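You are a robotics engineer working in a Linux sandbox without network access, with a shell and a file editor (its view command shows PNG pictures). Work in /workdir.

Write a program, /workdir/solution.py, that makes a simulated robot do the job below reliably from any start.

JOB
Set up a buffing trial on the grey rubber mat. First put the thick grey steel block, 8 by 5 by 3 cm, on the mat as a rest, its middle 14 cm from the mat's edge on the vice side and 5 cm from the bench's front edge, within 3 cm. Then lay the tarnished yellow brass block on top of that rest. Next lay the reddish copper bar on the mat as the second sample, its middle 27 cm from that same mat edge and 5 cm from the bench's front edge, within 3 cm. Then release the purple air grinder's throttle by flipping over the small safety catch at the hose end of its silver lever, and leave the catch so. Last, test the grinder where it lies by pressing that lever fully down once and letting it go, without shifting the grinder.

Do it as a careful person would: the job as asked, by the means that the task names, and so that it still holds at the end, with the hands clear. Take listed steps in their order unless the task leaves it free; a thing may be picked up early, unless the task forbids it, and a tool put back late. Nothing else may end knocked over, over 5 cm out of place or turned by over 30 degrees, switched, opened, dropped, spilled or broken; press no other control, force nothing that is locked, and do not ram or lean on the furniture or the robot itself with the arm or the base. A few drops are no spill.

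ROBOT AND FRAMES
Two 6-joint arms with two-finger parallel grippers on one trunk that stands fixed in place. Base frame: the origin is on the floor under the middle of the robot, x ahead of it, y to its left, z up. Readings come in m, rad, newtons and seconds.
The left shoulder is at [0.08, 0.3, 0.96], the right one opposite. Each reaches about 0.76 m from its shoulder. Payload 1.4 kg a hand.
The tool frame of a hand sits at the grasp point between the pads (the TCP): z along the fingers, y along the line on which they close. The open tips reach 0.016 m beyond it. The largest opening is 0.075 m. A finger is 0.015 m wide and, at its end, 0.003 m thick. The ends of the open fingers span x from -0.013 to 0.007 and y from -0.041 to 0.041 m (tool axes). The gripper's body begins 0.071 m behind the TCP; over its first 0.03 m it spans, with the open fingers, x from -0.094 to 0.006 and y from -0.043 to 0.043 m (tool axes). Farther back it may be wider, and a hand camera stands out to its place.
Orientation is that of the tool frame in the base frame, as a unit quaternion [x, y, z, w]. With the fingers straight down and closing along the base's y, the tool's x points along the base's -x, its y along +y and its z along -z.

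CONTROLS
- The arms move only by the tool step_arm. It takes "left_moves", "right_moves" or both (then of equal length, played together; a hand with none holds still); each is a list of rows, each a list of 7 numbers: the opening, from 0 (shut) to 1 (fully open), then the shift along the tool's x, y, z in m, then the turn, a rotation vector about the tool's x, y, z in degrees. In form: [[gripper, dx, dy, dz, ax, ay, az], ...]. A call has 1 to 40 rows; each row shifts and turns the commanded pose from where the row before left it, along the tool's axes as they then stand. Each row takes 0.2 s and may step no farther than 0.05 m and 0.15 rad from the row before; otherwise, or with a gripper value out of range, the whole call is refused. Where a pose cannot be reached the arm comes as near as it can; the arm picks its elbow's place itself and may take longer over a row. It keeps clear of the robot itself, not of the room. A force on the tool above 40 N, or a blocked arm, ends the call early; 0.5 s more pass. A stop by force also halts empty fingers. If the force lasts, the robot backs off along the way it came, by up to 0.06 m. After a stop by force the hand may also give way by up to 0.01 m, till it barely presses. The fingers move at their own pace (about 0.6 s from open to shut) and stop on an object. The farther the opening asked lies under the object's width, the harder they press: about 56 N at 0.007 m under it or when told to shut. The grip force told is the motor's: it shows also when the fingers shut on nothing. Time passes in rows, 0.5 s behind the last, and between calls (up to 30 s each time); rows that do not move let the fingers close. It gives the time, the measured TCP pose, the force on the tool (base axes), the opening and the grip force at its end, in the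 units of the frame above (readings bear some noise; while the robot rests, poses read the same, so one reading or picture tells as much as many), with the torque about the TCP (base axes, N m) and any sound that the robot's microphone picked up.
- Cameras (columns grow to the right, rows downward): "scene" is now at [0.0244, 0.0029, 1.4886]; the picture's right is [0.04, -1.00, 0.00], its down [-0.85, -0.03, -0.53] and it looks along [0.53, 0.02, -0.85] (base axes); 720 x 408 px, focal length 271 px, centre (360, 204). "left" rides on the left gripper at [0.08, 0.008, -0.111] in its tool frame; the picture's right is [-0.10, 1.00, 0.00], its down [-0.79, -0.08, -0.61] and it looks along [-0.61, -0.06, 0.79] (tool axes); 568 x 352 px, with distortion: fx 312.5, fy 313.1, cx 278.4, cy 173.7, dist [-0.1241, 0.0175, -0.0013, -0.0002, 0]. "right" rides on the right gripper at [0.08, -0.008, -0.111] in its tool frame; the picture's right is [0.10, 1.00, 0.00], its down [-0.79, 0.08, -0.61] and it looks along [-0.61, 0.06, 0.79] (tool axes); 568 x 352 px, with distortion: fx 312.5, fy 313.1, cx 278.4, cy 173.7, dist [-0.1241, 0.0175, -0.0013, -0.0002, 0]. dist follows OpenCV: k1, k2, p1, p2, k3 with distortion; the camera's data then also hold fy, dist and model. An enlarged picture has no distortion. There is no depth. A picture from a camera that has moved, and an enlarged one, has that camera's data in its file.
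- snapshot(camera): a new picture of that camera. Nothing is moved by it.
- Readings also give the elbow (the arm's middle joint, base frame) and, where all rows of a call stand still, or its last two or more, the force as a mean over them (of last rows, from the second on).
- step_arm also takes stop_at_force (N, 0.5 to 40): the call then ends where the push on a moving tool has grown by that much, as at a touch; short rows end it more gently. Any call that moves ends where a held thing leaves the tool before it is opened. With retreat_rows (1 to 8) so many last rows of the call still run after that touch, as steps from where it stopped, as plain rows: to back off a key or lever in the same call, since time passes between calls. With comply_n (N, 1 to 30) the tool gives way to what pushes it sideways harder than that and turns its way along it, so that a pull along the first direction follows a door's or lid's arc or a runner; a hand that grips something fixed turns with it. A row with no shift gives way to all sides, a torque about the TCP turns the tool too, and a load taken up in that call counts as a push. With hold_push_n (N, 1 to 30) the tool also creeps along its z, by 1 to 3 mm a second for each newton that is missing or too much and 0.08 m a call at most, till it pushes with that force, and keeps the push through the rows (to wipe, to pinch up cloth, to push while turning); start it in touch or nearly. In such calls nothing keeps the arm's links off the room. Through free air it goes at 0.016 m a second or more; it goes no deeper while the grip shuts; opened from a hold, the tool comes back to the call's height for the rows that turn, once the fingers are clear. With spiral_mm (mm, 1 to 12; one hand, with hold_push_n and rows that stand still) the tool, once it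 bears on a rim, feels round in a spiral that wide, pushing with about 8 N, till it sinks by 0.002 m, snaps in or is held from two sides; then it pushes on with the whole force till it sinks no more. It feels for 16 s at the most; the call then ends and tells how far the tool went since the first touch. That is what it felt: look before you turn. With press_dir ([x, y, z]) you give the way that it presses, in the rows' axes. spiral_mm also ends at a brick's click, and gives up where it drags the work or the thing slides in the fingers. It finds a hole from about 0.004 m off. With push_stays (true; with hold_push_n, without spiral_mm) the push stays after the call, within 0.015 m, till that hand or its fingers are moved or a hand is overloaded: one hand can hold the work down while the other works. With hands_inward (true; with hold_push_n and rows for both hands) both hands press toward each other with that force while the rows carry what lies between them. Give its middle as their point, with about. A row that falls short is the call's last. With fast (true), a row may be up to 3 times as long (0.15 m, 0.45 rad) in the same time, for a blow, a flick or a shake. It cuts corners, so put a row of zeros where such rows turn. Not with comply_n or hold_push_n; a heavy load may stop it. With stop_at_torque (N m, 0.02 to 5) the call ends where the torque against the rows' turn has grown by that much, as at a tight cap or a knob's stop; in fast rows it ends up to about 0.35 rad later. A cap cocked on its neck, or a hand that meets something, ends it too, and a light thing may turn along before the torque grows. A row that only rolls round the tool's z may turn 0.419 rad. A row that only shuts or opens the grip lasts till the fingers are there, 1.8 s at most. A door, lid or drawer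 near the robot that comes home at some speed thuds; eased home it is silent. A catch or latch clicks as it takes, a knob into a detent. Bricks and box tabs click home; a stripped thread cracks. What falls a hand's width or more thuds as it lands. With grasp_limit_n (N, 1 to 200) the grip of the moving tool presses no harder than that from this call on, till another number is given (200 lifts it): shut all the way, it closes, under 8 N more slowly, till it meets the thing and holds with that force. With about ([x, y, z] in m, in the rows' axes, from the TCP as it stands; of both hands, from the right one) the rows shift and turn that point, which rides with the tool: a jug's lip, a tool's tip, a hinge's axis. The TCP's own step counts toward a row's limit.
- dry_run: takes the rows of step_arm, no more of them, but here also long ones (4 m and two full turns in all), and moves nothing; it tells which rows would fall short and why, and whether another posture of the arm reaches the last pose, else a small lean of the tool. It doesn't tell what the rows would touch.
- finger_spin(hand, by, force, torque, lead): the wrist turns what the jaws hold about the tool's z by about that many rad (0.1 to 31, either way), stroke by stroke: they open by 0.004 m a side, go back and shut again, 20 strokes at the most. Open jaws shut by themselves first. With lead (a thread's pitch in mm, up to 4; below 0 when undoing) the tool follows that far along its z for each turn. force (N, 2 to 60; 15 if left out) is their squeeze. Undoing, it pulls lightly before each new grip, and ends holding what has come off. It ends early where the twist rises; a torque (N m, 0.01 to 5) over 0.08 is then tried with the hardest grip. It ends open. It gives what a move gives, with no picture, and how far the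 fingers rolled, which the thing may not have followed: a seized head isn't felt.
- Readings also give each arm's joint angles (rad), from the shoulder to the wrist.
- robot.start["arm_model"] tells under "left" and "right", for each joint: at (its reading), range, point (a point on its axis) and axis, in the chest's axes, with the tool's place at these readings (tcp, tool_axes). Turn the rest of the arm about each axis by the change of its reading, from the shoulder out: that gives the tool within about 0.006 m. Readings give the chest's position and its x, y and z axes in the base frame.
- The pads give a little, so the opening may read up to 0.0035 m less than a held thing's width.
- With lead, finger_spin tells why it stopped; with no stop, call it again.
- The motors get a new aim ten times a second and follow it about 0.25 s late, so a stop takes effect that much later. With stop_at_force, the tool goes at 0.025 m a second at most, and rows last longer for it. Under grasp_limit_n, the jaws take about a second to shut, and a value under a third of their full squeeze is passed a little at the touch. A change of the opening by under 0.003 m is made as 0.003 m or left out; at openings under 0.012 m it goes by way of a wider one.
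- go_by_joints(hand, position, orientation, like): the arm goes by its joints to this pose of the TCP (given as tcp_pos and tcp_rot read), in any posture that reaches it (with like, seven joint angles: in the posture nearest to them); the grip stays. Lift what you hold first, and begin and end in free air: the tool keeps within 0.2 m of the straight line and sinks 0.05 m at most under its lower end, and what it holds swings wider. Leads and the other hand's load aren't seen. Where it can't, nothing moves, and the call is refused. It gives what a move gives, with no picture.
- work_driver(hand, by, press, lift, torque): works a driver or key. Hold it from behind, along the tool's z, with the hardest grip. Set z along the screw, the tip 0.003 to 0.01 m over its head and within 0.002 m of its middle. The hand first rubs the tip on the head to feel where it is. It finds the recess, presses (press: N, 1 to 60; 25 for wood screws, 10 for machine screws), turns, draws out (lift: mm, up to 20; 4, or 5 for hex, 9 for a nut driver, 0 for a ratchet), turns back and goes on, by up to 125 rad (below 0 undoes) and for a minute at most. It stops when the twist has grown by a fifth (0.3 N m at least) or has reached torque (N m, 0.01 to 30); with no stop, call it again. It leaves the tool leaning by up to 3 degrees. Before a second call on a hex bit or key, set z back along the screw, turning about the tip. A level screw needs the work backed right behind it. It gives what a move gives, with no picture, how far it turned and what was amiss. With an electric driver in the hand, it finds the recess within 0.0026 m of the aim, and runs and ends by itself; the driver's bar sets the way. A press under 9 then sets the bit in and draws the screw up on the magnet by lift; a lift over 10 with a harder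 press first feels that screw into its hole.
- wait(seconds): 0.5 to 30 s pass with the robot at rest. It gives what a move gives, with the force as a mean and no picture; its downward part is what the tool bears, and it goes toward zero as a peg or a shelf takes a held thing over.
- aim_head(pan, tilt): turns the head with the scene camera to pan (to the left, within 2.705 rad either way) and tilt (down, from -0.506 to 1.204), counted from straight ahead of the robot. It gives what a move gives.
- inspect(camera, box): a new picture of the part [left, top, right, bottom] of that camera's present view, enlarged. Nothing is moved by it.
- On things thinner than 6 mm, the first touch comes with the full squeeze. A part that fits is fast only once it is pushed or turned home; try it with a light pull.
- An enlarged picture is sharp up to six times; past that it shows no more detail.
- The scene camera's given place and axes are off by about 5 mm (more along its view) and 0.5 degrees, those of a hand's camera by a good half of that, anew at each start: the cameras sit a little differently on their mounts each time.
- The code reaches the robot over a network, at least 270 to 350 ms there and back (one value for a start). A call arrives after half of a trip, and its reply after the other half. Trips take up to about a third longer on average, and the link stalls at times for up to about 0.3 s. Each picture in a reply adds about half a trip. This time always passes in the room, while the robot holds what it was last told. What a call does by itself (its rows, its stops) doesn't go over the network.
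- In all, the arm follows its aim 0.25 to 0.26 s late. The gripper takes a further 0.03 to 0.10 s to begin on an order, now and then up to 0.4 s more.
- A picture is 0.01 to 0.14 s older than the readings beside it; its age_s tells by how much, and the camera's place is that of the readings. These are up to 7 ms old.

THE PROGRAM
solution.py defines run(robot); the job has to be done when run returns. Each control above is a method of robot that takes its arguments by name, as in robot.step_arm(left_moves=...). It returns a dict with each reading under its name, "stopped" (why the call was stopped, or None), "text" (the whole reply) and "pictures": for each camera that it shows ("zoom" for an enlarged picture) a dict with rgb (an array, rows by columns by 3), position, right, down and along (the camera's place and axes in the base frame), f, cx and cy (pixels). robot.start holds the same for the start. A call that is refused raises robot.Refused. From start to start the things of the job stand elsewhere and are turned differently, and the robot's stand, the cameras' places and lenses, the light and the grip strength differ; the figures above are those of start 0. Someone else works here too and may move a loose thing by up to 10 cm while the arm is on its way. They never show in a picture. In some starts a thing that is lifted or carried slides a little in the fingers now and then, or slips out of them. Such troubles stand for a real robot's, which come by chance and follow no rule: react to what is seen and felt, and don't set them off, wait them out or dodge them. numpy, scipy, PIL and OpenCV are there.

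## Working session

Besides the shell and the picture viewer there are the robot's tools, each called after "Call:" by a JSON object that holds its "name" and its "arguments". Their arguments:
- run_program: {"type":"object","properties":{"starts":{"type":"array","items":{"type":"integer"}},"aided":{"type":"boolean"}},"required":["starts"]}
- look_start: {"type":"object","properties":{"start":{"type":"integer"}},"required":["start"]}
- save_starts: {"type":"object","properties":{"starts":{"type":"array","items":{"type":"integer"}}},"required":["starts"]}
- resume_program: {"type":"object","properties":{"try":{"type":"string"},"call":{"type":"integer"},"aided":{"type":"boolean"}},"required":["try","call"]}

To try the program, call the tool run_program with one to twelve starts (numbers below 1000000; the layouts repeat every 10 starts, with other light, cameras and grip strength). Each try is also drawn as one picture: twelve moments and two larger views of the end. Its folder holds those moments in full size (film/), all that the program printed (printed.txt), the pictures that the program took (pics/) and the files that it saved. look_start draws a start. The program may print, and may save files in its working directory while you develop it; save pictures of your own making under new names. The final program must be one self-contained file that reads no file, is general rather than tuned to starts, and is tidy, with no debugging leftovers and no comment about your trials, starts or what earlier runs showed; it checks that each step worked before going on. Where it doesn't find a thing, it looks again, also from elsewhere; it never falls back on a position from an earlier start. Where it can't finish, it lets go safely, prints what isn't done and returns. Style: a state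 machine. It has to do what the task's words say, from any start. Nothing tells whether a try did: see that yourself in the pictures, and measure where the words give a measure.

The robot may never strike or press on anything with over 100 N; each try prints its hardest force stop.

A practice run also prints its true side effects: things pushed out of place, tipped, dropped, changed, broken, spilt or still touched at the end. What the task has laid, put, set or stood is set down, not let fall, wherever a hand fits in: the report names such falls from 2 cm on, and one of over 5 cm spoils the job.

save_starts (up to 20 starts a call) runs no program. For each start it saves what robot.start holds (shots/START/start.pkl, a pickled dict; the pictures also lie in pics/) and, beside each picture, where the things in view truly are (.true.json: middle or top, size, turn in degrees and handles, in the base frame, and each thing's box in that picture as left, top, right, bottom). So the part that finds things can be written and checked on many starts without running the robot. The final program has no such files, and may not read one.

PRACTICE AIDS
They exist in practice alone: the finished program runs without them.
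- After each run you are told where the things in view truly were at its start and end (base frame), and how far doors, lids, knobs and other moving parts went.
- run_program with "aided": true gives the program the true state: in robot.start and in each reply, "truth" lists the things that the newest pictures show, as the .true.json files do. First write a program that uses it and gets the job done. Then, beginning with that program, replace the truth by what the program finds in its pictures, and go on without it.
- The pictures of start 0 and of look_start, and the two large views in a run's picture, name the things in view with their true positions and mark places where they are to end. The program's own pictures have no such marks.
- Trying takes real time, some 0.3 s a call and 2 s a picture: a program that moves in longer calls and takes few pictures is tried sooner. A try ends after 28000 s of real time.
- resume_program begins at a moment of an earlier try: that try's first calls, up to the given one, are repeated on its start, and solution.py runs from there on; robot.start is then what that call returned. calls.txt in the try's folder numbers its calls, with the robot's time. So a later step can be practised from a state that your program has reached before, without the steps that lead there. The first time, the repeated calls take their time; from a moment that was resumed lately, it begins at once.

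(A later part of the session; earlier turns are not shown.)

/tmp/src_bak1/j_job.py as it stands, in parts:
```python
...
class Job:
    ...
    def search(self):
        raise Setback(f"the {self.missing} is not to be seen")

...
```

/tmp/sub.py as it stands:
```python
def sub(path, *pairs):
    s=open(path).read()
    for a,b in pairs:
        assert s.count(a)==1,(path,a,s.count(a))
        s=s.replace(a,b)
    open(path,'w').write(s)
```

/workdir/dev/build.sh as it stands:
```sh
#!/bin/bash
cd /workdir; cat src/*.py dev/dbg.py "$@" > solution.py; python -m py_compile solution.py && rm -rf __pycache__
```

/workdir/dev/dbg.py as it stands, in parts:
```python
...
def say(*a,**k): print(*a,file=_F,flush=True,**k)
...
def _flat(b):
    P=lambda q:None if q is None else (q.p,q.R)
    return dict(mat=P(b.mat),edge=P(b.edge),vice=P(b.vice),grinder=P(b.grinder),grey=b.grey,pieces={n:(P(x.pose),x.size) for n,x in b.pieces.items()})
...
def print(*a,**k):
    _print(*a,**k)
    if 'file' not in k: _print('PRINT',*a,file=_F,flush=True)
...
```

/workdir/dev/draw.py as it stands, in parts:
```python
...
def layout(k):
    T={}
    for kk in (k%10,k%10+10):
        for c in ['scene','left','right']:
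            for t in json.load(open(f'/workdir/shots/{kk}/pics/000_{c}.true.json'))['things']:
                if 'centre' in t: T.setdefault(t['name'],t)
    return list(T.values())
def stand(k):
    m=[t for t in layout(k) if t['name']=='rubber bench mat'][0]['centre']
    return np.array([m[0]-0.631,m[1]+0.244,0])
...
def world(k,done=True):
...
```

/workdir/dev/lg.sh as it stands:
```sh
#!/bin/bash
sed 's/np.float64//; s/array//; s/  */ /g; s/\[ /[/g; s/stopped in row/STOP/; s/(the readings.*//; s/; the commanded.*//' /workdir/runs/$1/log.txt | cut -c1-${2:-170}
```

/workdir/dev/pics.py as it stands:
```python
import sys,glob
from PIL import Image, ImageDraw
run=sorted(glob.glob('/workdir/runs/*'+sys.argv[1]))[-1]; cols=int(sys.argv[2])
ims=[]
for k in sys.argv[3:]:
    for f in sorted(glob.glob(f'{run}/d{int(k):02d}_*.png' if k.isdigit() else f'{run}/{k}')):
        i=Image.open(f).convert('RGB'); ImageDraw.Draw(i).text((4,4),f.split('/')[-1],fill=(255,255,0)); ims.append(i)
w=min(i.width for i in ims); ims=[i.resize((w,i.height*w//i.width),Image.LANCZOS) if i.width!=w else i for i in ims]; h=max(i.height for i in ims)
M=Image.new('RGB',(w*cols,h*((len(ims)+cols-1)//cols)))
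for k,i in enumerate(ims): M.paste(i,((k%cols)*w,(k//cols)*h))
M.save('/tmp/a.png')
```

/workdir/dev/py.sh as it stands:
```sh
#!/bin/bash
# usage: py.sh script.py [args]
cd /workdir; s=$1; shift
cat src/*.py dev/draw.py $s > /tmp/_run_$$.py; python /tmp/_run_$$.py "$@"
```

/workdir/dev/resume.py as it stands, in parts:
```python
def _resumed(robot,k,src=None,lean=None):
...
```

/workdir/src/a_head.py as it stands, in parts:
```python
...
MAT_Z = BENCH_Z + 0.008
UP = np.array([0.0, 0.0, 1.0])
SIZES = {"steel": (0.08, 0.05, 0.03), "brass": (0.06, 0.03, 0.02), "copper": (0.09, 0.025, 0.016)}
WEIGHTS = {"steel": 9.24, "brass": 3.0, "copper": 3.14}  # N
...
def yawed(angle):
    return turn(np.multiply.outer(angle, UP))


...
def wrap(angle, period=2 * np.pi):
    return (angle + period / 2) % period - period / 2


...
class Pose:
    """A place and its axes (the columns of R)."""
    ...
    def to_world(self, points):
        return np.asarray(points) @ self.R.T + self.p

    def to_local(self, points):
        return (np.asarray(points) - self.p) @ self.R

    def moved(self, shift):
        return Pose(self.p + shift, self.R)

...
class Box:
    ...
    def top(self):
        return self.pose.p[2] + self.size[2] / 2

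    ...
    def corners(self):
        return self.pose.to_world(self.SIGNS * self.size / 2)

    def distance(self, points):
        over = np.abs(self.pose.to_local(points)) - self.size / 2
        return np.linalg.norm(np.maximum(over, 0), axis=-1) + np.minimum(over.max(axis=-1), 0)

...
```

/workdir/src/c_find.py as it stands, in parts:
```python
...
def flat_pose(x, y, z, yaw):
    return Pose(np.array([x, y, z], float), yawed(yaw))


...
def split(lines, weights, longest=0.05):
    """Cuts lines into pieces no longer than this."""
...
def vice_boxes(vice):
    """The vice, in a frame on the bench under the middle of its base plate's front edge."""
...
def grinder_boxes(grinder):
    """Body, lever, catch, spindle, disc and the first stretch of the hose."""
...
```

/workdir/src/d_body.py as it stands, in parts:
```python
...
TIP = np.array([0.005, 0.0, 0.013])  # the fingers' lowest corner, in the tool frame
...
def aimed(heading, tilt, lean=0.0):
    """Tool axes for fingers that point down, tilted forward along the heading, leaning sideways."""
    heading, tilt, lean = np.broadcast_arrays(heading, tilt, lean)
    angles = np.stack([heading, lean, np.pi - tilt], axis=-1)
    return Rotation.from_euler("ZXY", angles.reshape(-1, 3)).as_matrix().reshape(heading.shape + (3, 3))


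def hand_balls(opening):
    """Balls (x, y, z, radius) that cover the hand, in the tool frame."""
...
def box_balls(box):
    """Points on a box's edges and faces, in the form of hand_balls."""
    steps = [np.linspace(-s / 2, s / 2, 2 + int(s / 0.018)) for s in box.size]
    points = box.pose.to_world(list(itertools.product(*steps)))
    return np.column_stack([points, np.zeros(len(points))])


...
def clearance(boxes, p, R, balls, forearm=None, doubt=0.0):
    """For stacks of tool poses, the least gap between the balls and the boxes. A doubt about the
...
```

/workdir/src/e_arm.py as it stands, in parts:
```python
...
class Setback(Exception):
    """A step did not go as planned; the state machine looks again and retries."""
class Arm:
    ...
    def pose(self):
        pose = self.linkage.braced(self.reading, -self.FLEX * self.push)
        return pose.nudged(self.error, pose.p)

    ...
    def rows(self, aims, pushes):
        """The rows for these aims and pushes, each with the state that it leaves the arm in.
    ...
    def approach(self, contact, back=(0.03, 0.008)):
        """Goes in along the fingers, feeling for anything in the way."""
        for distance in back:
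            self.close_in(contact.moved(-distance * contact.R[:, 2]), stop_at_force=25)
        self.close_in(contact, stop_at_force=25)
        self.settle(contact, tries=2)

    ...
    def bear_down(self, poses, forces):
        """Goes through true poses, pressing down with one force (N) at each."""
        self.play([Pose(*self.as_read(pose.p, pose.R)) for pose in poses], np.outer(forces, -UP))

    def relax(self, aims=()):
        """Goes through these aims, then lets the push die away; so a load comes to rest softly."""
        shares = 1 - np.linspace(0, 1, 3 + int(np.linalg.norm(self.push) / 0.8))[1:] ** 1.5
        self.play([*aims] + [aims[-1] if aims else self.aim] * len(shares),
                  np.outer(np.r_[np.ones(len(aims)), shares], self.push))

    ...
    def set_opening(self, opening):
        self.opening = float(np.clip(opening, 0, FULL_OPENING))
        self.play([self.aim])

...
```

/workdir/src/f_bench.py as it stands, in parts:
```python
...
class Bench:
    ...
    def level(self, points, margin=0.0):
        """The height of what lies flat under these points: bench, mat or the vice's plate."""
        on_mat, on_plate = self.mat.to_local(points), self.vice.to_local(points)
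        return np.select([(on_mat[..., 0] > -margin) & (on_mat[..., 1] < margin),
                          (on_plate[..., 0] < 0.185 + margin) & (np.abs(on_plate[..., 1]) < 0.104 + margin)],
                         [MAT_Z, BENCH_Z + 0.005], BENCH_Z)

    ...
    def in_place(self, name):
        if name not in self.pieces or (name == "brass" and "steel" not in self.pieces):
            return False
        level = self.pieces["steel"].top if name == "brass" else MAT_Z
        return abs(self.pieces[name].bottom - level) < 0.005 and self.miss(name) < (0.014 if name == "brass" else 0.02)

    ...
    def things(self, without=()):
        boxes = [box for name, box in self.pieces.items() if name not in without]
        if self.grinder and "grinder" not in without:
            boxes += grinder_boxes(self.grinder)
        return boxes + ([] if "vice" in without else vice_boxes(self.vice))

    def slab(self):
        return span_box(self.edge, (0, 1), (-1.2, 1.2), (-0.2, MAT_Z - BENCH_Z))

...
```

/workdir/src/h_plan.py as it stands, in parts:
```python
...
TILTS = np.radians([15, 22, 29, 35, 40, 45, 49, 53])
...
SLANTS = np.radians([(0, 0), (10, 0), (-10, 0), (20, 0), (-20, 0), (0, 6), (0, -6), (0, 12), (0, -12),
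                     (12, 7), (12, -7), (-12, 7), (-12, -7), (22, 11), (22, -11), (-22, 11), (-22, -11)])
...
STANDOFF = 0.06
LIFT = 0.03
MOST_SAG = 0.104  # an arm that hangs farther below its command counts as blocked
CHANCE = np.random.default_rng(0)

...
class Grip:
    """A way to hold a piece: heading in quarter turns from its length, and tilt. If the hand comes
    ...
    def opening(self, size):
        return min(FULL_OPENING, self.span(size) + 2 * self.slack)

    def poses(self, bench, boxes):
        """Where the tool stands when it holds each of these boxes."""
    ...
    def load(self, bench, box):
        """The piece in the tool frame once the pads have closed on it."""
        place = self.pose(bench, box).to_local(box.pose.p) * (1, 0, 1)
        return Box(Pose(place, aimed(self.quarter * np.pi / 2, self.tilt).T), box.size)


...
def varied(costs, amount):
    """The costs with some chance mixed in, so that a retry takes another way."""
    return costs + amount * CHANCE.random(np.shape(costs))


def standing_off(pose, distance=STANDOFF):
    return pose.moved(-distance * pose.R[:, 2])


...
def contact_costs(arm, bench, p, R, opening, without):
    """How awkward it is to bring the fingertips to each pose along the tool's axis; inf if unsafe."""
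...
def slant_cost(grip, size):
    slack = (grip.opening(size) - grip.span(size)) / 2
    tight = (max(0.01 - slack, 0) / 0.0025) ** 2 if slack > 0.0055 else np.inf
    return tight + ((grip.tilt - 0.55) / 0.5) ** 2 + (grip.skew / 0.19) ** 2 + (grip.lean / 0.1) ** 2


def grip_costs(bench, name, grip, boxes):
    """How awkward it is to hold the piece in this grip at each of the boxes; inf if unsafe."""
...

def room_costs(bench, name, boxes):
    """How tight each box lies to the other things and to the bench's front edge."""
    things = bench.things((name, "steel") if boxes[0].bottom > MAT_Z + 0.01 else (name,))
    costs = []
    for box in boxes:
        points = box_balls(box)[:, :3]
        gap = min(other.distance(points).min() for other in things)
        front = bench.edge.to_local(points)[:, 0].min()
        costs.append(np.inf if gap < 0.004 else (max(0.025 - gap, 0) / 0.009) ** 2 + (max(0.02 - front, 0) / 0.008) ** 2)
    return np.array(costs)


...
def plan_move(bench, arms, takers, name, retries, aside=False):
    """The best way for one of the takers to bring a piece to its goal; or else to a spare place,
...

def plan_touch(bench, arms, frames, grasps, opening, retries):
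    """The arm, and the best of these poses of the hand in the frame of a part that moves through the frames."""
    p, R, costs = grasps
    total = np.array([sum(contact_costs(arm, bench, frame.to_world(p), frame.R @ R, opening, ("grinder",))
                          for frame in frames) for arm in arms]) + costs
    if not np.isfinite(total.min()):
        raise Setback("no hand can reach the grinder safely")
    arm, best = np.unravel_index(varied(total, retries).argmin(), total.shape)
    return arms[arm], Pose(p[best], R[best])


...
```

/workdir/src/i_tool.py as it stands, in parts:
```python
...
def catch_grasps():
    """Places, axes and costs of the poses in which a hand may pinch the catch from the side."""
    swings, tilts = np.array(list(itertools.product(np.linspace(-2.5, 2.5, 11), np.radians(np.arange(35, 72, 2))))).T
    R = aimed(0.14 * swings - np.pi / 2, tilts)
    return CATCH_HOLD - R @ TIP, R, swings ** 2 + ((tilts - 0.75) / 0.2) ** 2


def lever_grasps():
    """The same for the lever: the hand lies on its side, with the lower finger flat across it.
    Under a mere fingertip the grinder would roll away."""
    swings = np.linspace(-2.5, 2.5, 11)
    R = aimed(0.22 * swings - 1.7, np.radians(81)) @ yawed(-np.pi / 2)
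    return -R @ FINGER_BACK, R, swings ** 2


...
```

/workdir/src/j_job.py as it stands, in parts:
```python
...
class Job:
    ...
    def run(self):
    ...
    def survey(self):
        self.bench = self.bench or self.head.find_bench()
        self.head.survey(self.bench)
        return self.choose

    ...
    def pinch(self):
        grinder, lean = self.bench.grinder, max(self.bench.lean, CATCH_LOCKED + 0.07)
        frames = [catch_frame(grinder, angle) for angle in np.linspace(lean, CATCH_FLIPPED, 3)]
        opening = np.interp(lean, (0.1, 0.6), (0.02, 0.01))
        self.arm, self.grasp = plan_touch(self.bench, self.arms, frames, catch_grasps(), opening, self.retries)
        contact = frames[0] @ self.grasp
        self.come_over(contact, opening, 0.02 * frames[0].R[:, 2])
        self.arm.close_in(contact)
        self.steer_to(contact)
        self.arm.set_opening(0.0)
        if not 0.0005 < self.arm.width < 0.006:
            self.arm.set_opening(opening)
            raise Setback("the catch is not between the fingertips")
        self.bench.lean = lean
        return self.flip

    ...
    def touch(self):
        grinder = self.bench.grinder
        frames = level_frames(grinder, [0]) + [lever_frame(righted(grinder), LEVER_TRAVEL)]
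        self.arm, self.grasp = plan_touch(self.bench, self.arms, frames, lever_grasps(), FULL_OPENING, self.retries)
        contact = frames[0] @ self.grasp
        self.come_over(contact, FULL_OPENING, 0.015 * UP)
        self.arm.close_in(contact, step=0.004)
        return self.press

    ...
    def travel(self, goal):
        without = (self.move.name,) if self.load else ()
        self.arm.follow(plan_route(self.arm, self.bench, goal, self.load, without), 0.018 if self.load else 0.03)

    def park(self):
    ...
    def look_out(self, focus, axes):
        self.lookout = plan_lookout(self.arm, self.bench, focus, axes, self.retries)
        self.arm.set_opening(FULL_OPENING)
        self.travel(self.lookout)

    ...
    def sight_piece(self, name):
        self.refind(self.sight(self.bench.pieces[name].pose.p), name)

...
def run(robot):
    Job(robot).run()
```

```bash
cd /workdir; cat src/d_body.py
```

```text
# ---------------------------------------------------------------- the robot's body

FULL_OPENING = 0.075
TIP = np.array([0.005, 0.0, 0.013])  # the fingers' lowest corner, in the tool frame
# Slices through a finger: z, the x of its slanted edge, its thickness.
FINGER = np.array([[0.013, -0.004, 0.003], [0.002, -0.012, 0.005], [-0.012, -0.024, 0.007],
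                   [-0.024, -0.037, 0.012], [-0.036, -0.052, 0.017], [-0.046, -0.070, 0.021],
                   [-0.054, -0.094, 0.024], [-0.071, -0.094, 0.024]])


def aimed(heading, tilt, lean=0.0):
    """Tool axes for fingers that point down, tilted forward along the heading, leaning sideways."""
    heading, tilt, lean = np.broadcast_arrays(heading, tilt, lean)
    angles = np.stack([heading, lean, np.pi - tilt], axis=-1)
    return Rotation.from_euler("ZXY", angles.reshape(-1, 3)).as_matrix().reshape(heading.shape + (3, 3))


def hand_balls(opening):
    """Balls (x, y, z, radius) that cover the hand, in the tool frame."""
    balls = []
    for z, far, thick in FINGER:
        for x in np.linspace(0.006, far, 2 + int((0.006 - far) / 0.016)):
            for side in (-1, 1):
                balls += [(x, side * (opening / 2 + out), z, 0.0) for out in (0.0, thick)]
    for x, y in itertools.product(np.linspace(-0.094, 0.006, 6), np.linspace(-0.044, 0.044, 5)):
        balls += [(x, y, -0.072, 0.0), (x, y, -0.1, 0.0)]
    balls += [(-0.044, 0, z, 0.032) for z in (-0.12, -0.145)]
    balls += [(x, 0, -0.167, 0.04) for x in (-0.044, -0.09)]
    balls += [(x, 0, -0.128, 0.007) for x in (0.0, 0.02, 0.04, 0.06)]
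    balls.append((0.083, 0, -0.128, 0.014))
    return np.array(balls)


def box_balls(box):
    """Points on a box's edges and faces, in the form of hand_balls."""
    steps = [np.linspace(-s / 2, s / 2, 2 + int(s / 0.018)) for s in box.size]
    points = box.pose.to_world(list(itertools.product(*steps)))
    return np.column_stack([points, np.zeros(len(points))])


class Linkage:
    """Closed-form postures of one arm."""

    STIFFNESS = np.array([80, 80, 80, 10, 10, 10])  # N m per rad
    FRICTION = np.array([4, 0, 9, 8, 6, 4.5]) / 1000  # how far a turning joint trails, in rad
    FRICTION_BY_REACH = np.array([0, 0.024, 0, 0, 0, 0])

    def __init__(self, model, chest):
        points, axes = np.array(model["point"]) + chest, np.array(model["axis"])
        self.limits = np.array(model["range"])[[1, 3, 4, 5, 6]]
        self.base = np.array([*points[0, :2], points[1, 2]])
        self.offset = np.linalg.norm(points[1] - self.base)
        self.upper, self.fore = np.linalg.norm(np.diff(points[2:5], axis=0), axis=1)
        along = np.linalg.lstsq(np.column_stack([axes[5], -axes[6]]), points[6] - points[5], rcond=None)[0]
        wrist = points[5] + along[0] * axes[5]
        self.link = np.linalg.norm(wrist - points[4])
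        self.wrist = np.array(model["tool_axes"]) @ (wrist - model["tcp"] - chest)
        bend = np.arccos(unit(points[3] - points[2]) @ unit(points[4] - points[3]))
        self.crook = model["at"][3] - bend
        self.drag = 0.9  # the share of the friction that commands allow for

    def posture(self, p, R):
        """For stacks of tool poses: the spare reach (m, below 0 out of reach), then the angles,
        places and axes of the joints from the shoulder to the roll."""
        wrist = p + R @ self.wrist
        out = unit((wrist - self.base) * (1, 1, 0))
        across = np.cross(UP, out)
        fingers = R[..., 2]
        aside = (fingers * across).sum(axis=-1)
        flat = unit(fingers - aside[..., None] * across)
        joint = wrist - self.link * flat
        radial = ((joint - self.base) * out).sum(axis=-1) - self.offset
        rise = joint[..., 2] - self.base[2]
        span = np.hypot(radial, rise)
        cosine = (span ** 2 - self.upper ** 2 - self.fore ** 2) / (2 * self.upper * self.fore)
        bend = np.arccos(np.clip(cosine, -1, 1))
        shoulder = np.arctan2(radial, rise) - np.arctan2(self.fore * np.sin(bend),
                                                         self.upper + self.fore * np.cos(bend))
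        pitch = np.arctan2((flat * out).sum(axis=-1), flat[..., 2]) % (2 * np.pi)
        level = np.cross(across, flat)
        roll = np.arctan2((R[..., 1] * level).sum(axis=-1), (R[..., 0] * level).sum(axis=-1))
        angles = np.stack([shoulder, bend + self.crook, pitch - shoulder - bend - self.crook,
                           np.pi / 2 + np.arcsin(aside), roll], axis=-1)
        room = np.minimum(angles - self.limits[:, 0], self.limits[:, 1] - angles).min(axis=-1)
        spare = np.minimum.reduce([self.upper + self.fore - span, 0.15 * room, radial - 0.135])
        root = self.base + self.offset * out
        elbow = root + self.upper * (np.sin(shoulder)[..., None] * out + np.cos(shoulder)[..., None] * UP)
        return spare, angles, (root, elbow, joint, wrist, wrist), (across, across, across, level, fingers)

    def joints(self, pose):
        """The places and axes of all six joints, and the tool's shift and turn for a turn of each."""
        _, _, places, axes = self.posture(pose.p, pose.R)
        places, axes = np.array((self.base, *places)), np.array((UP, *axes))
        return places, axes, np.hstack([np.cross(axes, pose.p - places), axes])

    def sliding(self, before, a, b):
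        """Which way each joint has last turned (-1 to 1), after a move from a to b."""
        move = np.r_[b.p - a.p, turn_vector(b.R @ a.R.T)]
        return np.clip(before + np.linalg.lstsq(self.joints(b)[2].T, move, rcond=1e-3)[0] / 0.003, -1, 1)

    def braced(self, pose, push, sliding=0.0):
        """The command under which the springy joints reach the pose and there exert this force (N)."""
        places, axes, motions = self.joints(pose)
        gives = motions[:, :3] @ push / self.STIFFNESS
        friction = self.FRICTION + self.FRICTION_BY_REACH * abs(motions[1, 2]) + 0.07 * np.abs(gives) * (push[2] > 0)
        for place, axis, angle in reversed(list(zip(places, axes, gives + self.drag * sliding * friction))):
            pose = pose.nudged(np.r_[0, 0, 0, axis * angle], place)
        return pose

    def sag(self, p, R, weight):
        """For stacks of tool poses, how far at most the tool hangs below its command under a load."""
        _, _, places, axes = self.posture(p, R)
        motions = np.moveaxis(np.cross(axes, p - np.array(places)), 0, -2)
        levers = motions[..., 2]
        angles = (1.12 * weight / self.STIFFNESS + self.FRICTION_BY_REACH)[1:] * levers + self.FRICTION[1:] * np.sign(levers)
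        return np.linalg.norm((angles[..., None] * motions).sum(axis=-2), axis=-1)

    def solve(self, p, R):
        """The spare reach, and the middles of balls that cover the forearm."""
        spare, _, (_, elbow, joint, _, _), _ = self.posture(p, R)
        return spare, np.stack([joint + share * (elbow - joint) for share in (0, 0.2, 0.4, 0.6)], axis=-2)


def clearance(boxes, p, R, balls, forearm=None, doubt=0.0):
    """For stacks of tool poses, the least gap between the balls and the boxes. A doubt about the
    tool's orientation (rad) takes off more of it the farther a ball is from the fingertips."""
    points = p[:, None] + balls[:, :3] @ R.transpose(0, 2, 1)
    radii = balls[:, 3] + doubt * np.linalg.norm(balls[:, :3], axis=1)
    if forearm is not None:
        points = np.concatenate([points, forearm], axis=1)
        radii = np.r_[radii, [0.045] * forearm.shape[1]]
    gap = np.full(len(p), 0.06)
    for box in boxes:
        near = np.flatnonzero(box.distance(p) < 0.4)
        if len(near):
            gap[near] = np.minimum(gap[near], (box.distance(points[near]) - radii).min(axis=1))
    return gap


def between(a, b, step=0.012, swing=0.07):
    """Evenly spaced poses from a (left out) to b, as stacks of places and axes."""
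    spin = turn_vector(b.R @ a.R.T)
    count = int(np.ceil(max(np.linalg.norm(b.p - a.p) / step, np.linalg.norm(spin) / swing, 1)))
    shares = np.arange(1, count + 1)[:, None] / count
    return a.p + shares * (b.p - a.p), turn(shares * spin) @ a.R


def cheapest_route(nodes, costs, passable):
    """The cheapest way from nodes[0] to nodes[1], straightened; legs are tested once they are wanted."""
    costs, tested = costs.copy(), set()
    for _ in range(120):
        total, before = dijkstra(costs, indices=0, return_predecessors=True)
        if not np.isfinite(total[1]):
            return None
        order = [1]
        while order[0] != 0:
            order.insert(0, before[order[0]])
        legs = set(zip(order, order[1:]))
        blocked = {(a, b) for a, b in legs - tested if not passable(nodes[a], nodes[b])}
        tested |= legs - blocked
        for a, b in blocked:
            costs[a, b] = np.inf
        if not blocked:
            ahead, route = [nodes[k] for k in order], []
            while len(ahead) > 1:
                reach = next(k for k in range(len(ahead) - 1, 0, -1) if k == 1 or passable(ahead[0], ahead[k]))
                ahead = ahead[reach:]
                route.append(ahead[0])
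            return route
    return None
```

```bash
cd /workdir; for d in runs/0{14,17,21,26,30,31,39}_start*; do python - "$d" <<'E'
import re,sys,numpy as np,os
f=sys.argv[1]+'/log.txt'
if not os.path.exists(f): sys.exit()
last=None;name=None
for l in open(f):
    if l.startswith('PLAN'):
        n=l.split()[1]
        if n!=name: last=None
        name=n
    m=re.search(r'T\[([^\]]*)\]',l)
    if m and l.startswith(' t'):
        v=np.array(m[1].split(),float)
        w=float(re.search(r' w([\d.]+)',l)[1])
        if last is not None and np.linalg.norm(v-last)>15 and ('travel' in l or 'approach' in l or 'reach' in l or 'look' in l) and abs(v[2]-last[2])<4 and v[2]<900: print(sys.argv[1],name,last,v,round(np.linalg.norm(v-last)),l[:40])
        last=v
E
done; ls runs/039_start56; grep -n "" runs/039_start56/calls.txt | sed -n 40,75p | cut -c1-100
```

```text
runs/030_start32 steel [511. 207. 895.] [519. 162. 895.] 46  t 53.2 l follow<travel n4 p[463.3 197.1
runs/031_start32 brass [606. 208. 890.] [684. 205. 890.] 78  t123.0 l follow<travel n4 p[551.2 209. 
runs/031_start44 brass [519. 216. 890.] [468. 191. 890.] 57  t136.3 l follow<travel n4 p[485.4 244. 
runs/039_start56 brass [582. 153. 890.] [542. 222. 890.] 80  t201.6 l follow<travel n4 p[530.7 152.6
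runs/039_start58 copper [618. 291. 888.] [519. 292. 888.] 99  t197.3 l follow<travel n5 p[572.8 295.9
calls.txt
d01_mount.png
d02_mount.png
d03_survey.png
d04_match.png
d05_match.png
d06_load.png
d07_match.png
d08_survey.png
d09_match.png
d10_match.png
d11_load.png
d12_match.png
d13_survey.png
d14_match.png
d15_match.png
d16_survey.png
d17_survey.png
d18_survey.png
d19_survey.png
d20_survey.png
film
film.png
log.pkl
log.txt
pics
printed.txt
solution.py
40:40 87.1 s wait
41:41 87.5 s inspect
42:42 91.8 s step_arm
43:43 93.5 s step_arm
44:44 95.0 s step_arm
45:45 99.7 s step_arm
46:46 100.9 s step_arm
47:47 103.2 s step_arm
48:48 109.8 s step_arm
49:49 110.2 s inspect
50:50 110.8 s inspect
51:51 112.6 s inspect
52:52 113.4 s inspect
53:53 114.1 s inspect
54:54 116.5 s step_arm
55:55 122.9 s step_arm
56:56 124.3 s wait
57:57 124.7 s inspect
58:58 129.5 s step_arm
59:59 131.4 s step_arm
60:60 132.9 s wait
61:61 133.3 s inspect
62:62 137.7 s step_arm
63:63 139.6 s step_arm
64:64 141.2 s step_arm
65:65 142.7 s step_arm
66:66 144.4 s step_arm
67:67 149.7 s step_arm
68:68 154.5 s step_arm
69:69 155.8 s wait
70:70 156.2 s inspect
71:71 160.7 s step_arm
72:72 162.2 s step_arm
73:73 167.1 s step_arm
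74:74 168.8 s step_arm
75:75 171.1 s step_arm
```

```bash
cd /workdir; cat > /tmp/x.py <<'E'
for k in range(10):
    b,arms=world(k,False)
    print(k,*[f"{n} {b.edge.to_local(x.pose.p)[:2]*1000} {np.degrees(x.pose.yaw):.0f}" for n,x in b.pieces.items()],sep=' | ')
for t in layout(0): print(t['name'],np.round(t['centre'],3),t.get('size'),t.get('yaw'))
E
dev/py.sh /tmp/x.py | cut -c1-170
```

```text
0 | steel [ 53. 112.] -55 | brass [205. 101.] 121 | copper [108. 191.] 0
1 | steel [38. 93.] -40 | brass [172. 116.] 45 | copper [138. 194.] 0
2 | steel [61. 91.] -173 | brass [156.  92.] -180 | copper [118. 165.] 0
3 | steel [41. 89.] 34 | brass [168.  97.] 36 | copper [ 79. 200.] 0
4 | steel [24. 89.] 96 | brass [119. 100.] -33 | copper [144. 202.] 0
5 | steel [ 40. 105.] -142 | brass [145.  91.] -25 | copper [ 78. 202.] 0
6 | steel [48. 87.] -85 | brass [132.  87.] -8 | copper [114. 195.] 0
7 | steel [52. 84.] -15 | brass [162. 102.] 98 | copper [ 86. 199.] 0
8 | steel [ 40. 101.] -100 | brass [137. 105.] -116 | copper [168. 175.] 0
9 | steel [36. 82.] 71 | brass [188.  96.] -15 | copper [141. 204.] 0
rough steel block [0.453 0.228 0.895] [0.08, 0.05, 0.03] -55.0
tarnished brass block [0.605 0.217 0.89 ] [0.06, 0.03, 0.02] 121.0
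tarnished copper bar [0.508 0.307 0.888] [0.09, 0.025, 0.016] 0.0
throttle lever [0.551 0.001 0.942] None None
vice handle [0.274 0.438 0.933] None None
vice jaw [0.368 0.438 0.955] None None
vice tommy bar [0.271 0.48  0.882] None None
air hose coupler [ 0.53  -0.097  0.908] [0.022, 0.019, 0.064] -12.0
fine buffing disc [0.585 0.157 0.909] [0.05, 0.05, 0.011] -12.0
grinder spindle [0.581 0.136 0.909] None None
coupler locking sleeve [ 0.534 -0.076  0.908] None None
rubber bench mat [ 0.631 -0.244  0.884] [0.712, 0.465, 0.008] -91.0
lamp power switch [0.379 0.    0.767] None None
air die grinder [0.552 0.007 0.912] [0.041, 0.049, 0.185] -12.0
stainless rag can [0.7   0.34  0.971] [0.117, 0.117, 0.182] -90.0
```

```bash
cd /workdir; cat > dev/t_moved.py <<'E'
import copy
def cases(k,count,seed=0):
    rng=np.random.default_rng(100*seed+k); b,arms=world(k,False); o=stand(k)
    for name in SIZES:
        n=0
        while n<count:
            a=rng.uniform(0,2*np.pi); d=rng.uniform(0.04,0.10); s=b.pieces[name]
            box=Box(flat_pose(s.pose.p[0]+d*np.cos(a),s.pose.p[1]+d*np.sin(a),0,s.pose.yaw+rng.uniform(-.3,.3)),s.size)
            lv=b.level(box.corners())
            if np.ptp(lv): continue
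            box.pose.p[2]=lv[0]+s.size[2]/2
            pts=box_balls(box)[:,:3]
            if min(x.distance(pts).min() for x in b.things((name,)))<0.005: continue
            if np.linalg.norm(pts[:,:2]-(0.7+o[0],0.34+o[1]),axis=1).min()<0.064: continue
            if b.edge.to_local(pts)[:,0].min()<0.0: continue
            n+=1; c=copy.deepcopy(b); c.pieces[name]=box
            yield name,c,arms
        for it in range(3):
            b.pieces[name]=plan_move(b,arms,arms,name,0).target
            if b.in_place(name): break
def solve(name,b,arms):
    out=[]
    for it in range(4):
        m=plan_move(b,arms,arms,name,0); g=m.grip
        out.append(f"{m.name[0]}:{g.arm.side[0]}q{g.quarter} t{np.degrees(g.tilt):.0f} s{np.degrees(g.skew):.0f} l{np.degrees(g.lean):.0f} c{grip_costs(b,m.name,g,[m.source])[0]:.0f}")
        b.pieces[m.name]=m.target
        if b.in_place(name): return out
    raise Setback('loops')
if __name__=='__main__' and len(sys.argv)>2:
  for k in map(int,sys.argv[2:]):
    for i,(name,b,arms) in enumerate(cases(k,int(sys.argv[1]))):
        s=b.pieces[name]; pts=box_balls(s)[:,:3]
        gaps={n:x.distance(pts).min() for n,x in b.pieces.items() if n!=name}
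        gaps['vice']=min(x.distance(pts).min() for x in vice_boxes(b.vice)); gaps['grinder']=min(x.distance(pts).min() for x in grinder_boxes(b.grinder))
        near=min(gaps,key=gaps.get)
        head=f"{k}.{i} {name} {b.edge.to_local(s.pose.p)[0]*1000:.0f},{b.edge.to_local(s.pose.p)[1]*1000:.0f} yaw {np.degrees(wrap(s.pose.yaw,np.pi)):.0f} {near} {gaps[near]*1000:.0f}"
        try: print('ok  ',head,*solve(name,b,arms),flush=True)
        except Setback as e: print('FAIL',head,e,flush=True)
E
export OMP_NUM_THREADS=1 OPENBLAS_NUM_THREADS=1
(dev/py.sh dev/t_moved.py 10 0 1 2 3 4 > /tmp/m1.txt 2>&1 &); timeout 570 dev/py.sh dev/t_moved.py 10 5 6 7 8 9 > /tmp/m2.txt 2>&1; cat /tmp/m1.txt /tmp/m2.txt | awk '{print $1,$3}' | sort | uniq -c; grep -h FAIL /tmp/m1.txt /tmp/m2.txt | cut -c1-50
```

```text
     11 FAIL brass
      5 FAIL steel
     89 ok brass
    100 ok copper
     95 ok steel
FAIL 1.2 steel 119,73 yaw -39 grinder 6 no safe wa
FAIL 1.16 brass 257,101 yaw 55 grinder 45 no safe 
FAIL 1.19 brass 235,102 yaw 38 grinder 31 no safe 
FAIL 2.11 brass 245,73 yaw 1 grinder 16 no safe wa
FAIL 3.18 brass 249,140 yaw 49 grinder 72 no safe 
FAIL 3.19 brass 215,86 yaw 23 grinder 14 no safe w
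FAIL 5.2 steel 75,54 yaw 54 brass 11 no safe way w
FAIL 6.3 steel 43,168 yaw -70 copper 5 no safe way
FAIL 6.9 steel 55,128 yaw -82 copper 11 no safe wa
FAIL 6.15 brass 183,74 yaw -10 grinder 10 no safe 
FAIL 7.1 steel 50,151 yaw -15 copper 10 no safe wa
FAIL 7.14 brass 250,79 yaw 83 grinder 22 no safe w
FAIL 9.11 brass 273,57 yaw -22 grinder 31 no safe 
FAIL 9.12 brass 153,167 yaw -5 copper 7 no safe wa
FAIL 9.15 brass 238,65 yaw -15 grinder 15 no safe 
FAIL 9.19 brass 278,86 yaw -17 grinder 51 no safe 
```

```bash
cd /workdir; cat > /tmp/x.py <<'E'
exec(open('dev/t_moved.py').read().split("if __name__")[0])
fails=[l.split()[1] for l in open('/tmp/m1.txt').readlines()+open('/tmp/m2.txt').readlines() if l.startswith('FAIL')]
out={}
for k in sorted({int(f.split('.')[0]) for f in fails}):
    for i,(name,b,arms) in enumerate(cases(k,10)):
        if f"{k}.{i}" in fails: out[f"{k}.{i}"]=(name,_flat(b)) if 0 else (name,{n:(x.pose.p,x.pose.R,x.size) for n,x in b.pieces.items()})
pickle.dump(out,open('dev/fails.pkl','wb'))
E
dev/py.sh /tmp/x.py; cat > /tmp/y.py <<'E'
for key,(name,P) in pickle.load(open('dev/fails.pkl','rb')).items():
    b,arms=world(int(key[0]),False); b.pieces={n:Box(Pose(p,R),s) for n,(p,R,s) in P.items()}
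    src=b.pieces[name]; rows=[]
    for arm in arms:
      for q in range(4):
        if src.size[1-q%2]>0.07: continue
        for t in TILTS:
          for sk,ln in SLANTS:
            g=Grip(arm,q,t,sk,ln,0.006)
            if not np.isfinite(slant_cost(g,src.size)): continue
            p,R=g.poses(b,[src]); sp=min(arm.solve(at,R)[0][0] for at in (p,p+LIFT*UP,p-STANDOFF*R[...,2]))
            if sp<-0.05: continue
            balls=hand_balls(g.opening(src.size))
            gap=min(clearance([b.slab()],p,R,balls[balls[:,2]<-0.06])[0],*[clearance(b.things((name,)),p-k*R[...,2],R,balls,arm.solve(p,R)[1],0.02)[0] for k in (0,.03,.06)])
            sag=arm.linkage.sag(p+LIFT*UP,R,WEIGHTS[name])[0]
            rows.append((min(sp-0.008,gap-0.002),sp,gap,sag,arm.side,q,np.degrees([t,sk,ln]).round()))
    r=max(rows,key=lambda r:r[0]) if rows else None
    print(key,name,src.pose.p[:2].round(3),'dist %.3f'%np.linalg.norm(src.pose.p[:2]-(0.08,0.3)),r and ('spare %.0f gap %.0f sag %.0f'%tuple(1000*np.array(r[1:4])),*r[4:]))
E
dev/py.sh /tmp/y.py
```

```text
1.2 steel [0.569 0.139] dist 0.515 ('spare 56 gap 1 sag 80', 'left', 0, array([35.,  0.,  0.]))
1.16 brass [0.707 0.167] dist 0.641 ('spare 14 gap 11 sag 50', 'left', 3, array([49.,  0., 12.]))
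1.19 brass [0.685 0.168] dist 0.619 ('spare 16 gap 5 sag 46', 'left', 0, array([ 45., -22., -11.]))
2.11 brass [0.695 0.189] dist 0.625 ('spare 7 gap 2 sag 46', 'left', 2, array([ 45.,  22., -11.]))
3.18 brass [0.699 0.206] dist 0.626 ('spare 17 gap 20 sag 47', 'left', 0, array([ 49., -22., -11.]))
3.19 brass [0.665 0.152] dist 0.603 ('spare 14 gap -2 sag 43', 'left', 0, array([ 40., -22., -11.]))
5.2 steel [0.575 0.07 ] dist 0.546 ('spare 46 gap 32 sag 124', 'right', 2, array([ 53., -12.,  -7.]))
6.3 steel [0.493 0.234] dist 0.418 ('spare 18 gap 2 sag 45', 'left', 2, array([ 15., -12.,  -7.]))
6.9 steel [0.505 0.194] dist 0.438 ('spare 21 gap 15 sag 48', 'left', 2, array([ 15., -12.,  -7.]))
6.15 brass [0.633 0.14 ] dist 0.576 ('spare 75 gap -2 sag 45', 'left', 0, array([ 49.,   0., -12.]))
7.1 steel [0.45  0.267] dist 0.371 ('spare 31 gap 1 sag 88', 'left', 0, array([ 53., -12.,   7.]))
7.14 brass [0.65  0.195] dist 0.580 ('spare 8 gap 5 sag 37', 'left', 3, array([ 35.,   0., -12.]))
9.11 brass [0.723 0.123] dist 0.667 ('spare 6 gap 4 sag 53', 'left', 0, array([ 53.,  22., -11.]))
9.12 brass [0.603 0.233] dist 0.527 ('spare 75 gap -1 sag 37', 'left', 0, array([40.,  0.,  6.]))
9.15 brass [0.688 0.131] dist 0.631 ('spare 9 gap 1 sag 46', 'left', 0, array([ 53., -22., -11.]))
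9.19 brass [0.728 0.152] dist 0.665 ('spare 6 gap 9 sag 53', 'left', 0, array([ 53.,  22., -11.]))
```

```bash
cd /workdir; cat dev/resume.py; cat src/i_tool.py; sed -n 76,125p runs/039_start56/calls.txt | awk '{printf "%s:%s:%s ",$1,$2,$4}'; echo; dev/lg.sh 039_start56 150 | tail -32 | grep -v confirm; python dev/pics.py 039_start56 1 16
```

```text
def _resumed(robot,k,src=None,lean=None):
    s=_pk.load(open(f'/workdir/shots/{k%20}/start.pkl','rb'))
    robot.start.setdefault('arm_model',s['arm_model']); robot.start['pictures']=s['pictures']
    job=_T['job']=Job(robot); job.SETBACKS=_T.get('setbacks',2)
    def begin():
        for arm in job.arms: arm.set_opening(FULL_OPENING); calibrate_mount(arm)
        job.bench=job.head.find_bench()
        if src:
            b=[m for t,m in _pk.load(open(f'/workdir/runs/{src}/log.pkl','rb')) if t=='match'][-1]['bench']
            job.bench.pieces={n:Box(Pose(*x[0]),x[1]) for n,x in b['pieces'].items()}
        return job.survey
    job.begin=begin
    return job

# ---------------------------------------------------------------- working the grinder

CATCH_HOLD = np.array([0.0, -0.002, 0.013])  # where the fingertips go, in the catch's frame
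FINGER_BACK = np.array([-0.003, FULL_OPENING / 2 + 0.005, 0.001])  # on an open finger's outer face
TOUCH, FULL_PUSH = 2.0, 24.0  # N; too little to move the lever, and ample to bring it to its stop
MOST_GIVE = 0.315  # how far the command may lie below the hand for a moment


def catch_grasps():
    """Places, axes and costs of the poses in which a hand may pinch the catch from the side."""
    swings, tilts = np.array(list(itertools.product(np.linspace(-2.5, 2.5, 11), np.radians(np.arange(35, 72, 2))))).T
    R = aimed(0.14 * swings - np.pi / 2, tilts)
    return CATCH_HOLD - R @ TIP, R, swings ** 2 + ((tilts - 0.75) / 0.2) ** 2


def lever_grasps():
    """The same for the lever: the hand lies on its side, with the lower finger flat across it.
    Under a mere fingertip the grinder would roll away."""
    swings = np.linspace(-2.5, 2.5, 11)
    R = aimed(0.22 * swings - 1.7, np.radians(81)) @ yawed(-np.pi / 2)
    return -R @ FINGER_BACK, R, swings ** 2


def twist_catch(arm, grinder, start, lean):
    """Turns the pinched catch about its hinge until it clicks; gives the lean reached.
    A pure twist, unlike a push, does not shove the grinder along the mat."""
    pivot = catch_frame(grinder, 0).p + arm.reading.p - start.p
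    held, done = Pose(arm.reading.p, arm.aim.R), 0.0
    for goal in CATCH_FLIPPED - lean + np.radians([-10, -5, -2, 1, 4, 7]):
        if goal > done:
            angles = np.linspace(done, goal, 2 + int((goal - done) / 0.045))[1:]
            arm.play([held.nudged(np.r_[0, 0, 0, angle * grinder.R[:, 1]], pivot) for angle in angles])
            done = goal
            if arm.clicked and goal > CATCH_FLIPPED - lean - 0.15:
                break
    return lean + done


def leave_catch(arm, grinder, lean):
    """Draws the slightly opened fingers out along the catch; the lower one has little room."""
    arm.set_opening(0.008)
    out = catch_frame(grinder, lean).R[:, 2]
    arm.close_in(arm.pose.moved(0.02 * out), step=0.003)
    arm.close_in(arm.pose.moved(0.015 * UP))


def level_frames(grinder, shares):
    """Frames on the lever while it rolls these shares of the way to the top; they do not roll along."""
    return [Pose(lever_frame(righted(grinder, share), 0).p, lever_frame(righted(grinder), 0).R) for share in shares]


def feel_lever(arm, grinder, grasp):
    """Lays the finger on the lever and rolls that to the top; gives the grinder's pose as felt."""
    poses = [frame @ grasp for frame in level_frames(grinder, np.r_[0, 0, 0, np.linspace(0, 1, 4)])]
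    arm.bear_down(poses, TOUCH * np.minimum(np.arange(1, 8) / 3, 1))
    miss = arm.pose.p - poses[-1].p
    if np.abs(miss).max() > 0.008:
        raise Setback("the finger did not meet the lever")
    return righted(grinder).moved(miss)


def stroke_lever(arm, grinder, grasp):
    """Presses the lever and lets it up again in one call. The arm would count as blocked if it
    were left pressing, or if it gave way too far."""
    hand, tried = lever_frame(grinder, LEVER_TRAVEL) @ grasp, np.array([0, FULL_PUSH])
    peak = np.interp(MOST_GIVE, [arm.linkage.sag(hand.p, hand.R, force) for force in tried], tried)
    rising = np.linspace(TOUCH, peak, 16)
    forces = np.r_[rising[1:], rising[-2::-1], TOUCH / 2, 0, 0]
    angles = np.interp(forces, (0.2 * peak, 0.6 * peak), (0, LEVER_TRAVEL))
    arm.bear_down([lever_frame(grinder, angle) @ grasp for angle in angles], forces)

76:176.9:step_arm 77:177.2:inspect 78:177.8:inspect 79:180.2:inspect 80:180.9:inspect 81:181.5:inspect 82:185.2:step_arm 83:190.8:step_arm 84:192.2:wait 85:192.6:inspect 86:199.2:step_arm 87:201.6:step_arm 88:202.9:wait 89:203.3:inspect 90:207.8:step_arm 91:210.0:step_arm 92:216.1:step_arm 93:216.5:inspect 94:217.2:inspect 95:219.6:inspect 96:220.4:inspect 97:221.7:inspect 98:222.4:inspect 99:233.9:inspect 100:234.5:inspect 101:236.8:inspect 102:237.5:inspect 103:238.1:inspect 104:248.9:inspect 105:249.5:inspect 106:251.6:inspect 107:252.3:inspect 108:253.0:inspect 109:263.9:inspect 110:264.5:inspect 111:267.0:inspect 112:267.7:inspect 113:268.3:inspect 114:278.7:inspect 115:279.3:inspect 116:281.6:inspect 117:282.3:inspect 118:283.0:inspect 
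MATCH d15 True firm 0.87 err [2.6 0.8 -18. ][2.8 3.9 0.2] 2.5s
REFIND brass None
PRINT reach: the brass is no longer where it was
 t207.8 l relax<recover n2 p[531.9 152.6 922.4] lag[0. 0. -8.4][0.3 0.8 -0.2] w50.8 T[542. 222. 890.]
 t210.0 l follow<park n6 p[492.9 157.9 964.1] lag[-2.2 0.1 -3.7][0.1 0.5 0. ] w50.8 T[542. 222. 890.]
 t216.1 l follow<travel n19 p[192.5 488.5 1043. ] lag[-2.1 -0.7 0.9][-0.3 0.1 -0. ] w50.8 T[542. 222. 890.]
SURVEY d16 13s edge [446.3 59.5 880. ] -0.6 vice [-0.7 319.3 -0. ] grinder (([157.6, -89.2, 29. ]), '77 roll -0 lean -15') steel[53.7 -139. 23. ]82 br
PRINT choose: no safe way was found to move the brass
SURVEY d17 18s edge [446.3 59.5 880. ] -0.6 vice [-0.7 319.3 -0. ] grinder (([157.7, -89.2, 29. ]), '77 roll -0 lean -15') steel[53.7 -139. 23. ]82 br
PRINT choose: no safe way was found to move the brass
SURVEY d18 20s edge [446.3 59.5 880. ] -0.6 vice [-0.7 319.3 -0. ] grinder (([157.7, -89.2, 29. ]), '77 roll -0 lean -15') steel[53.6 -138.9 23. ]82 b
PRINT choose: no safe way was found to move the brass
SURVEY d19 21s edge [446.3 59.5 880. ] -0.6 vice [-0.7 319.3 -0. ] grinder (([157.6, -89.2, 29. ]), '77 roll -0 lean -15') steel[53.7 -139. 23. ]82 br
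PRINT choose: no safe way was found to move the brass
SURVEY d20 23s edge [446.3 59.5 880. ] -0.6 vice [-0.7 319.3 -0. ] grinder (([157.6, -89.2, 29. ]), '77 roll -0 lean -15') steel[53.7 -139. 23. ]82 br
PRINT Not done: brass, copper, catch, lever
```

```bash
cd /workdir; cp -r src /tmp/src_bak3; PYTHONPATH=/tmp python - <<'E'
from sub import sub
sub('src/h_plan.py',
('''def plan_touch(bench, arms, frames, grasps, opening, retries):
    """The arm, and the best of these poses of the hand in the frame of a part that moves through the frames."""
    p, R, costs = grasps
    total = np.array([sum(contact_costs(arm, bench, frame.to_world(p), frame.R @ R, opening, ("grinder",))
                          for frame in frames) for arm in arms]) + costs
    if not np.isfinite(total.min()):
        raise Setback("no hand can reach the grinder safely")
    arm, best = np.unravel_index(varied(total, retries).argmin(), total.shape)
    return arms[arm], Pose(p[best], R[best])
''','''def plan_touch(bench, arms, name, frames, grasps, opening, retries):
    """The arm, and the best of these poses of the hand in the frame of a thing that moves through the frames."""
    p, R, costs = grasps
    total = np.array([sum(contact_costs(arm, bench, frame.to_world(p), frame.R @ R, opening, (name,))
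                          for frame in frames) for arm in arms]) + costs
    if not np.isfinite(total.min()):
        raise Setback(f"no hand can reach the {name} safely")
    arm, best = np.unravel_index(varied(total, retries).argmin(), total.shape)
    return arms[arm], Pose(p[best], R[best])


def plan_drag(bench, name, retries):
    """The shift that frees a piece which cannot be gripped where it lies."""
    source = bench.pieces[name]
    shifts = DRAG * yawed(np.radians(np.arange(0, 360, 15)))[..., 0]
    least, costs = min(gap_around(bench, name, source), 0.012) - 0.001, []
    for shift in shifts:
        path = [Box(source.pose.moved(share * shift), source.size) for share in (0.2, 0.5, 1.0)]
        free = all(gap_around(bench, name, box) > least and bench.level(box.corners()).max() < box.bottom + 0.005
                   for box in path)
        depth = bench.edge.to_local(path[-1].pose.p)[0]
        costs.append(room_costs(bench, name, path[-1:])[0] + ((depth - 0.09) / 0.05) ** 2 if free else np.inf)
    if not np.isfinite(min(costs)):
        raise Setback(f"no safe way was found to move the {name}")
    return shifts[varied(np.array(costs), retries).argmin()]


def top_grasps(box):
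    """Places, axes and costs of the poses in which shut fingertips may rest on the box's top."""
    sides, headings, tilts = np.array(list(itertools.product(np.linspace(-1, 1, 5), np.linspace(-1.2, 1.2, 13), TILTS))).T
    R = aimed(headings - box.pose.yaw, tilts)
    tips = np.outer(sides, (box.size[0] / 2 - 0.012, 0, 0)) + box.size[2] / 2 * UP
    return tips - R @ TIP, R, 3 * sides ** 2 + ((tilts - 0.6) / 0.3) ** 2 + headings ** 2
'''),
('''def room_costs(bench, name, boxes):
    """How tight each box lies to the other things and to the bench's front edge."""
    things = bench.things((name, "steel") if boxes[0].bottom > MAT_Z + 0.01 else (name,))
    costs = []
    for box in boxes:
        points = box_balls(box)[:, :3]
        gap = min(other.distance(points).min() for other in things)
        front = bench.edge.to_local(points)[:, 0].min()
''','''def gap_around(bench, name, box):
    points = box_balls(box)[:, :3]
    others = bench.things((name, "steel") if box.bottom > MAT_Z + 0.01 else (name,))
    return min(other.distance(points).min() for other in others)


def room_costs(bench, name, boxes):
    """How tight each box lies to the other things and to the bench's front edge."""
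    costs = []
    for box in boxes:
        gap, front = gap_around(bench, name, box), bench.edge.to_local(box.corners())[:, 0].min()
'''),
('''LIFT = 0.03
''','''LIFT = 0.03
DRAG = 0.045
'''))
sub('src/j_job.py',
('plan_touch(self.bench, self.arms, frames, catch_grasps()','plan_touch(self.bench, self.arms, "grinder", frames, catch_grasps()'),
('plan_touch(self.bench, self.arms, frames, lever_grasps()','plan_touch(self.bench, self.arms, "grinder", frames, lever_grasps()'))
E
cat > /tmp/e1.py <<'E'
def experiment(robot):
    job=_resumed(robot,56,"039_start56")
    def tr(arm,name):
        for x in arm.reply.get('truth') or []:
            if x['name']==_T['watch']: say('   TRUE',np.array(x['centre'])*1000,x.get('yaw'),'tip',arm.tip*1000,arm.reply[arm.side+'_ft_force'])
    def choose():
        self=job; name='brass'; _T['watch']='tarnished brass block'
        box=self.bench.pieces[name]; shift=plan_drag(self.bench,name,0); say('shift',shift*1000)
        self.arm,self.grasp=plan_touch(self.bench,self.arms,name,[box.pose,box.pose.moved(shift)],top_grasps(box),0.0,0)
        arm=self.arm; contact=box.pose@self.grasp
        self.look_out(box.pose.p,contact.R); self.sight_piece(name)
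        arm.set_opening(0.0)
        self.travel(standing_off(contact))
        arm.approach(contact); tr(arm,name)
        F=4.0
        arm.bear_down([contact]*4,np.linspace(0,F,5)[1:]); tr(arm,name)
        for k in range(1,9):
            arm.bear_down([contact.moved(shift*(k-s)/5) for s in (.66,.33,0)],[F]*3); tr(arm,name)
        arm.relax([arm.reading]); tr(arm,name)
        self.park(); self.head.survey(self.bench)
    job.choose=choose
    job.run()
E
dev/build.sh dev/trace.py dev/resume.py /tmp/e1.py
```

```text
(no output)
```

Call:
{"name": "resume_program", "arguments": {"try": "039_start56", "call": 92, "aided": true}}

```text
start 56: the program ran to its end; ended at 286 s after 43 calls; force stops 0; side effects: none; picture: runs/040_start56/film.png
truly, at the start (base frame, m): rough steel block middle [0.498, 0.153, 0.895], turned -85.0 degrees; rubber bench mat top [0.525, -0.21, 0.888], turned -90.0 degrees; tarnished brass block middle [0.582, 0.153, 0.89], turned -8.0 degrees; throttle lever middle [0.601, -0.049, 0.942], turned to -0.0 degrees (shut 0.0, open 10.0); vice jaw middle [0.418, 0.388, 0.955], slid to -0.0004 (shut -0.036, open 0.07); air hose coupler middle [0.58, -0.147, 0.908], turned -12.0 degrees; coupler locking sleeve middle [0.584, -0.126, 0.908], slid to -0.0 (shut 0.0, open 0.005); fine buffing disc middle [0.635, 0.107, 0.909], turned -12.0 degrees; grinder spindle middle [0.631, 0.086, 0.909], turned to 0.0 degrees (shut 0.0, open 360.0); lamp power switch middle [0.429, -0.05, 0.767], turned to 14.0 degrees (shut -14.0, open 14.0); rubber bench mat middle [0.681, -0.294, 0.884], turned -91.0 degrees; air die grinder middle [0.602, -0.043, 0.912], turned -12.0 degrees; steel bushing middle [0.725, 0.088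, 0.888], turned -90.0 degrees; stainless rag can middle [0.75, 0.29, 0.971], turned -90.0 degrees; broad file middle [0.785, -0.407, 0.896], turned -88.0 degrees; drilled steel strap middle [0.771, 0.133, 0.881], turned -129.0 degrees
truly, at the end (base frame, m): rough steel block middle [0.501, -0.074, 0.903], turned 82.0 degrees; rubber bench mat top [0.525, -0.21, 0.888], turned -90.0 degrees; tarnished brass block middle [0.542, 0.22, 0.89], turned -6.0 degrees; tarnished copper bar middle [0.564, 0.261, 0.888], turned 0.0 degrees; throttle lever middle [0.601, -0.049, 0.942], turned to -0.0 degrees (shut 0.0, open 10.0); vice handle middle [0.324, 0.388, 0.933], turned to -39.4 degrees (shut 0.0, open 360.0); vice tommy bar middle [0.321, 0.43, 0.882], slid to -0.0 (shut 0.0, open 0.132); aluminium workpiece middle [0.43, 0.385, 1.023], turned -90.0 degrees; vice jaw middle [0.418, 0.388, 0.955], slid to -0.0004 (shut -0.036, open 0.07)
truly, parts that move: throttle lever turns from 0 (shut) to 10 (open) degrees: -0 at the start, -0 to -0 on the way, -0 at the end; vice jaw slides from -36 (shut) to 70 (open) mm: -0.4 at the start, -0.4 to -0.4 on the way, -0.4 at the end; coupler locking sleeve slides from 0 (shut) to 5 (open) mm: -0 at the start, -0 to -0 on the way, -0 at the end; grinder spindle turns from 0 (shut) to 360 (open) degrees: 0 at the start, 0 to 0 on the way, 0 at the end; lamp power switch turns from -14 (shut) to 14 (open) degrees: 14 at the start, 14 to 14 on the way, 14 at the end; vice handle turns from 0 (shut) to 360 (open) degrees: -39.4 at the start, -39.4 to -39.4 on the way, -39.4 at the end; vice tommy bar slides from 0 (shut) to 132 (open) mm: -0 at the start, -0 to -0 on the way, -0 at the end; throttle safety catch turns from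 0 (shut) to 65 (open) degrees: -0 at the start, -0 to -0 on the way, -0 at the end
Not done: brass, copper, catch, lever
```

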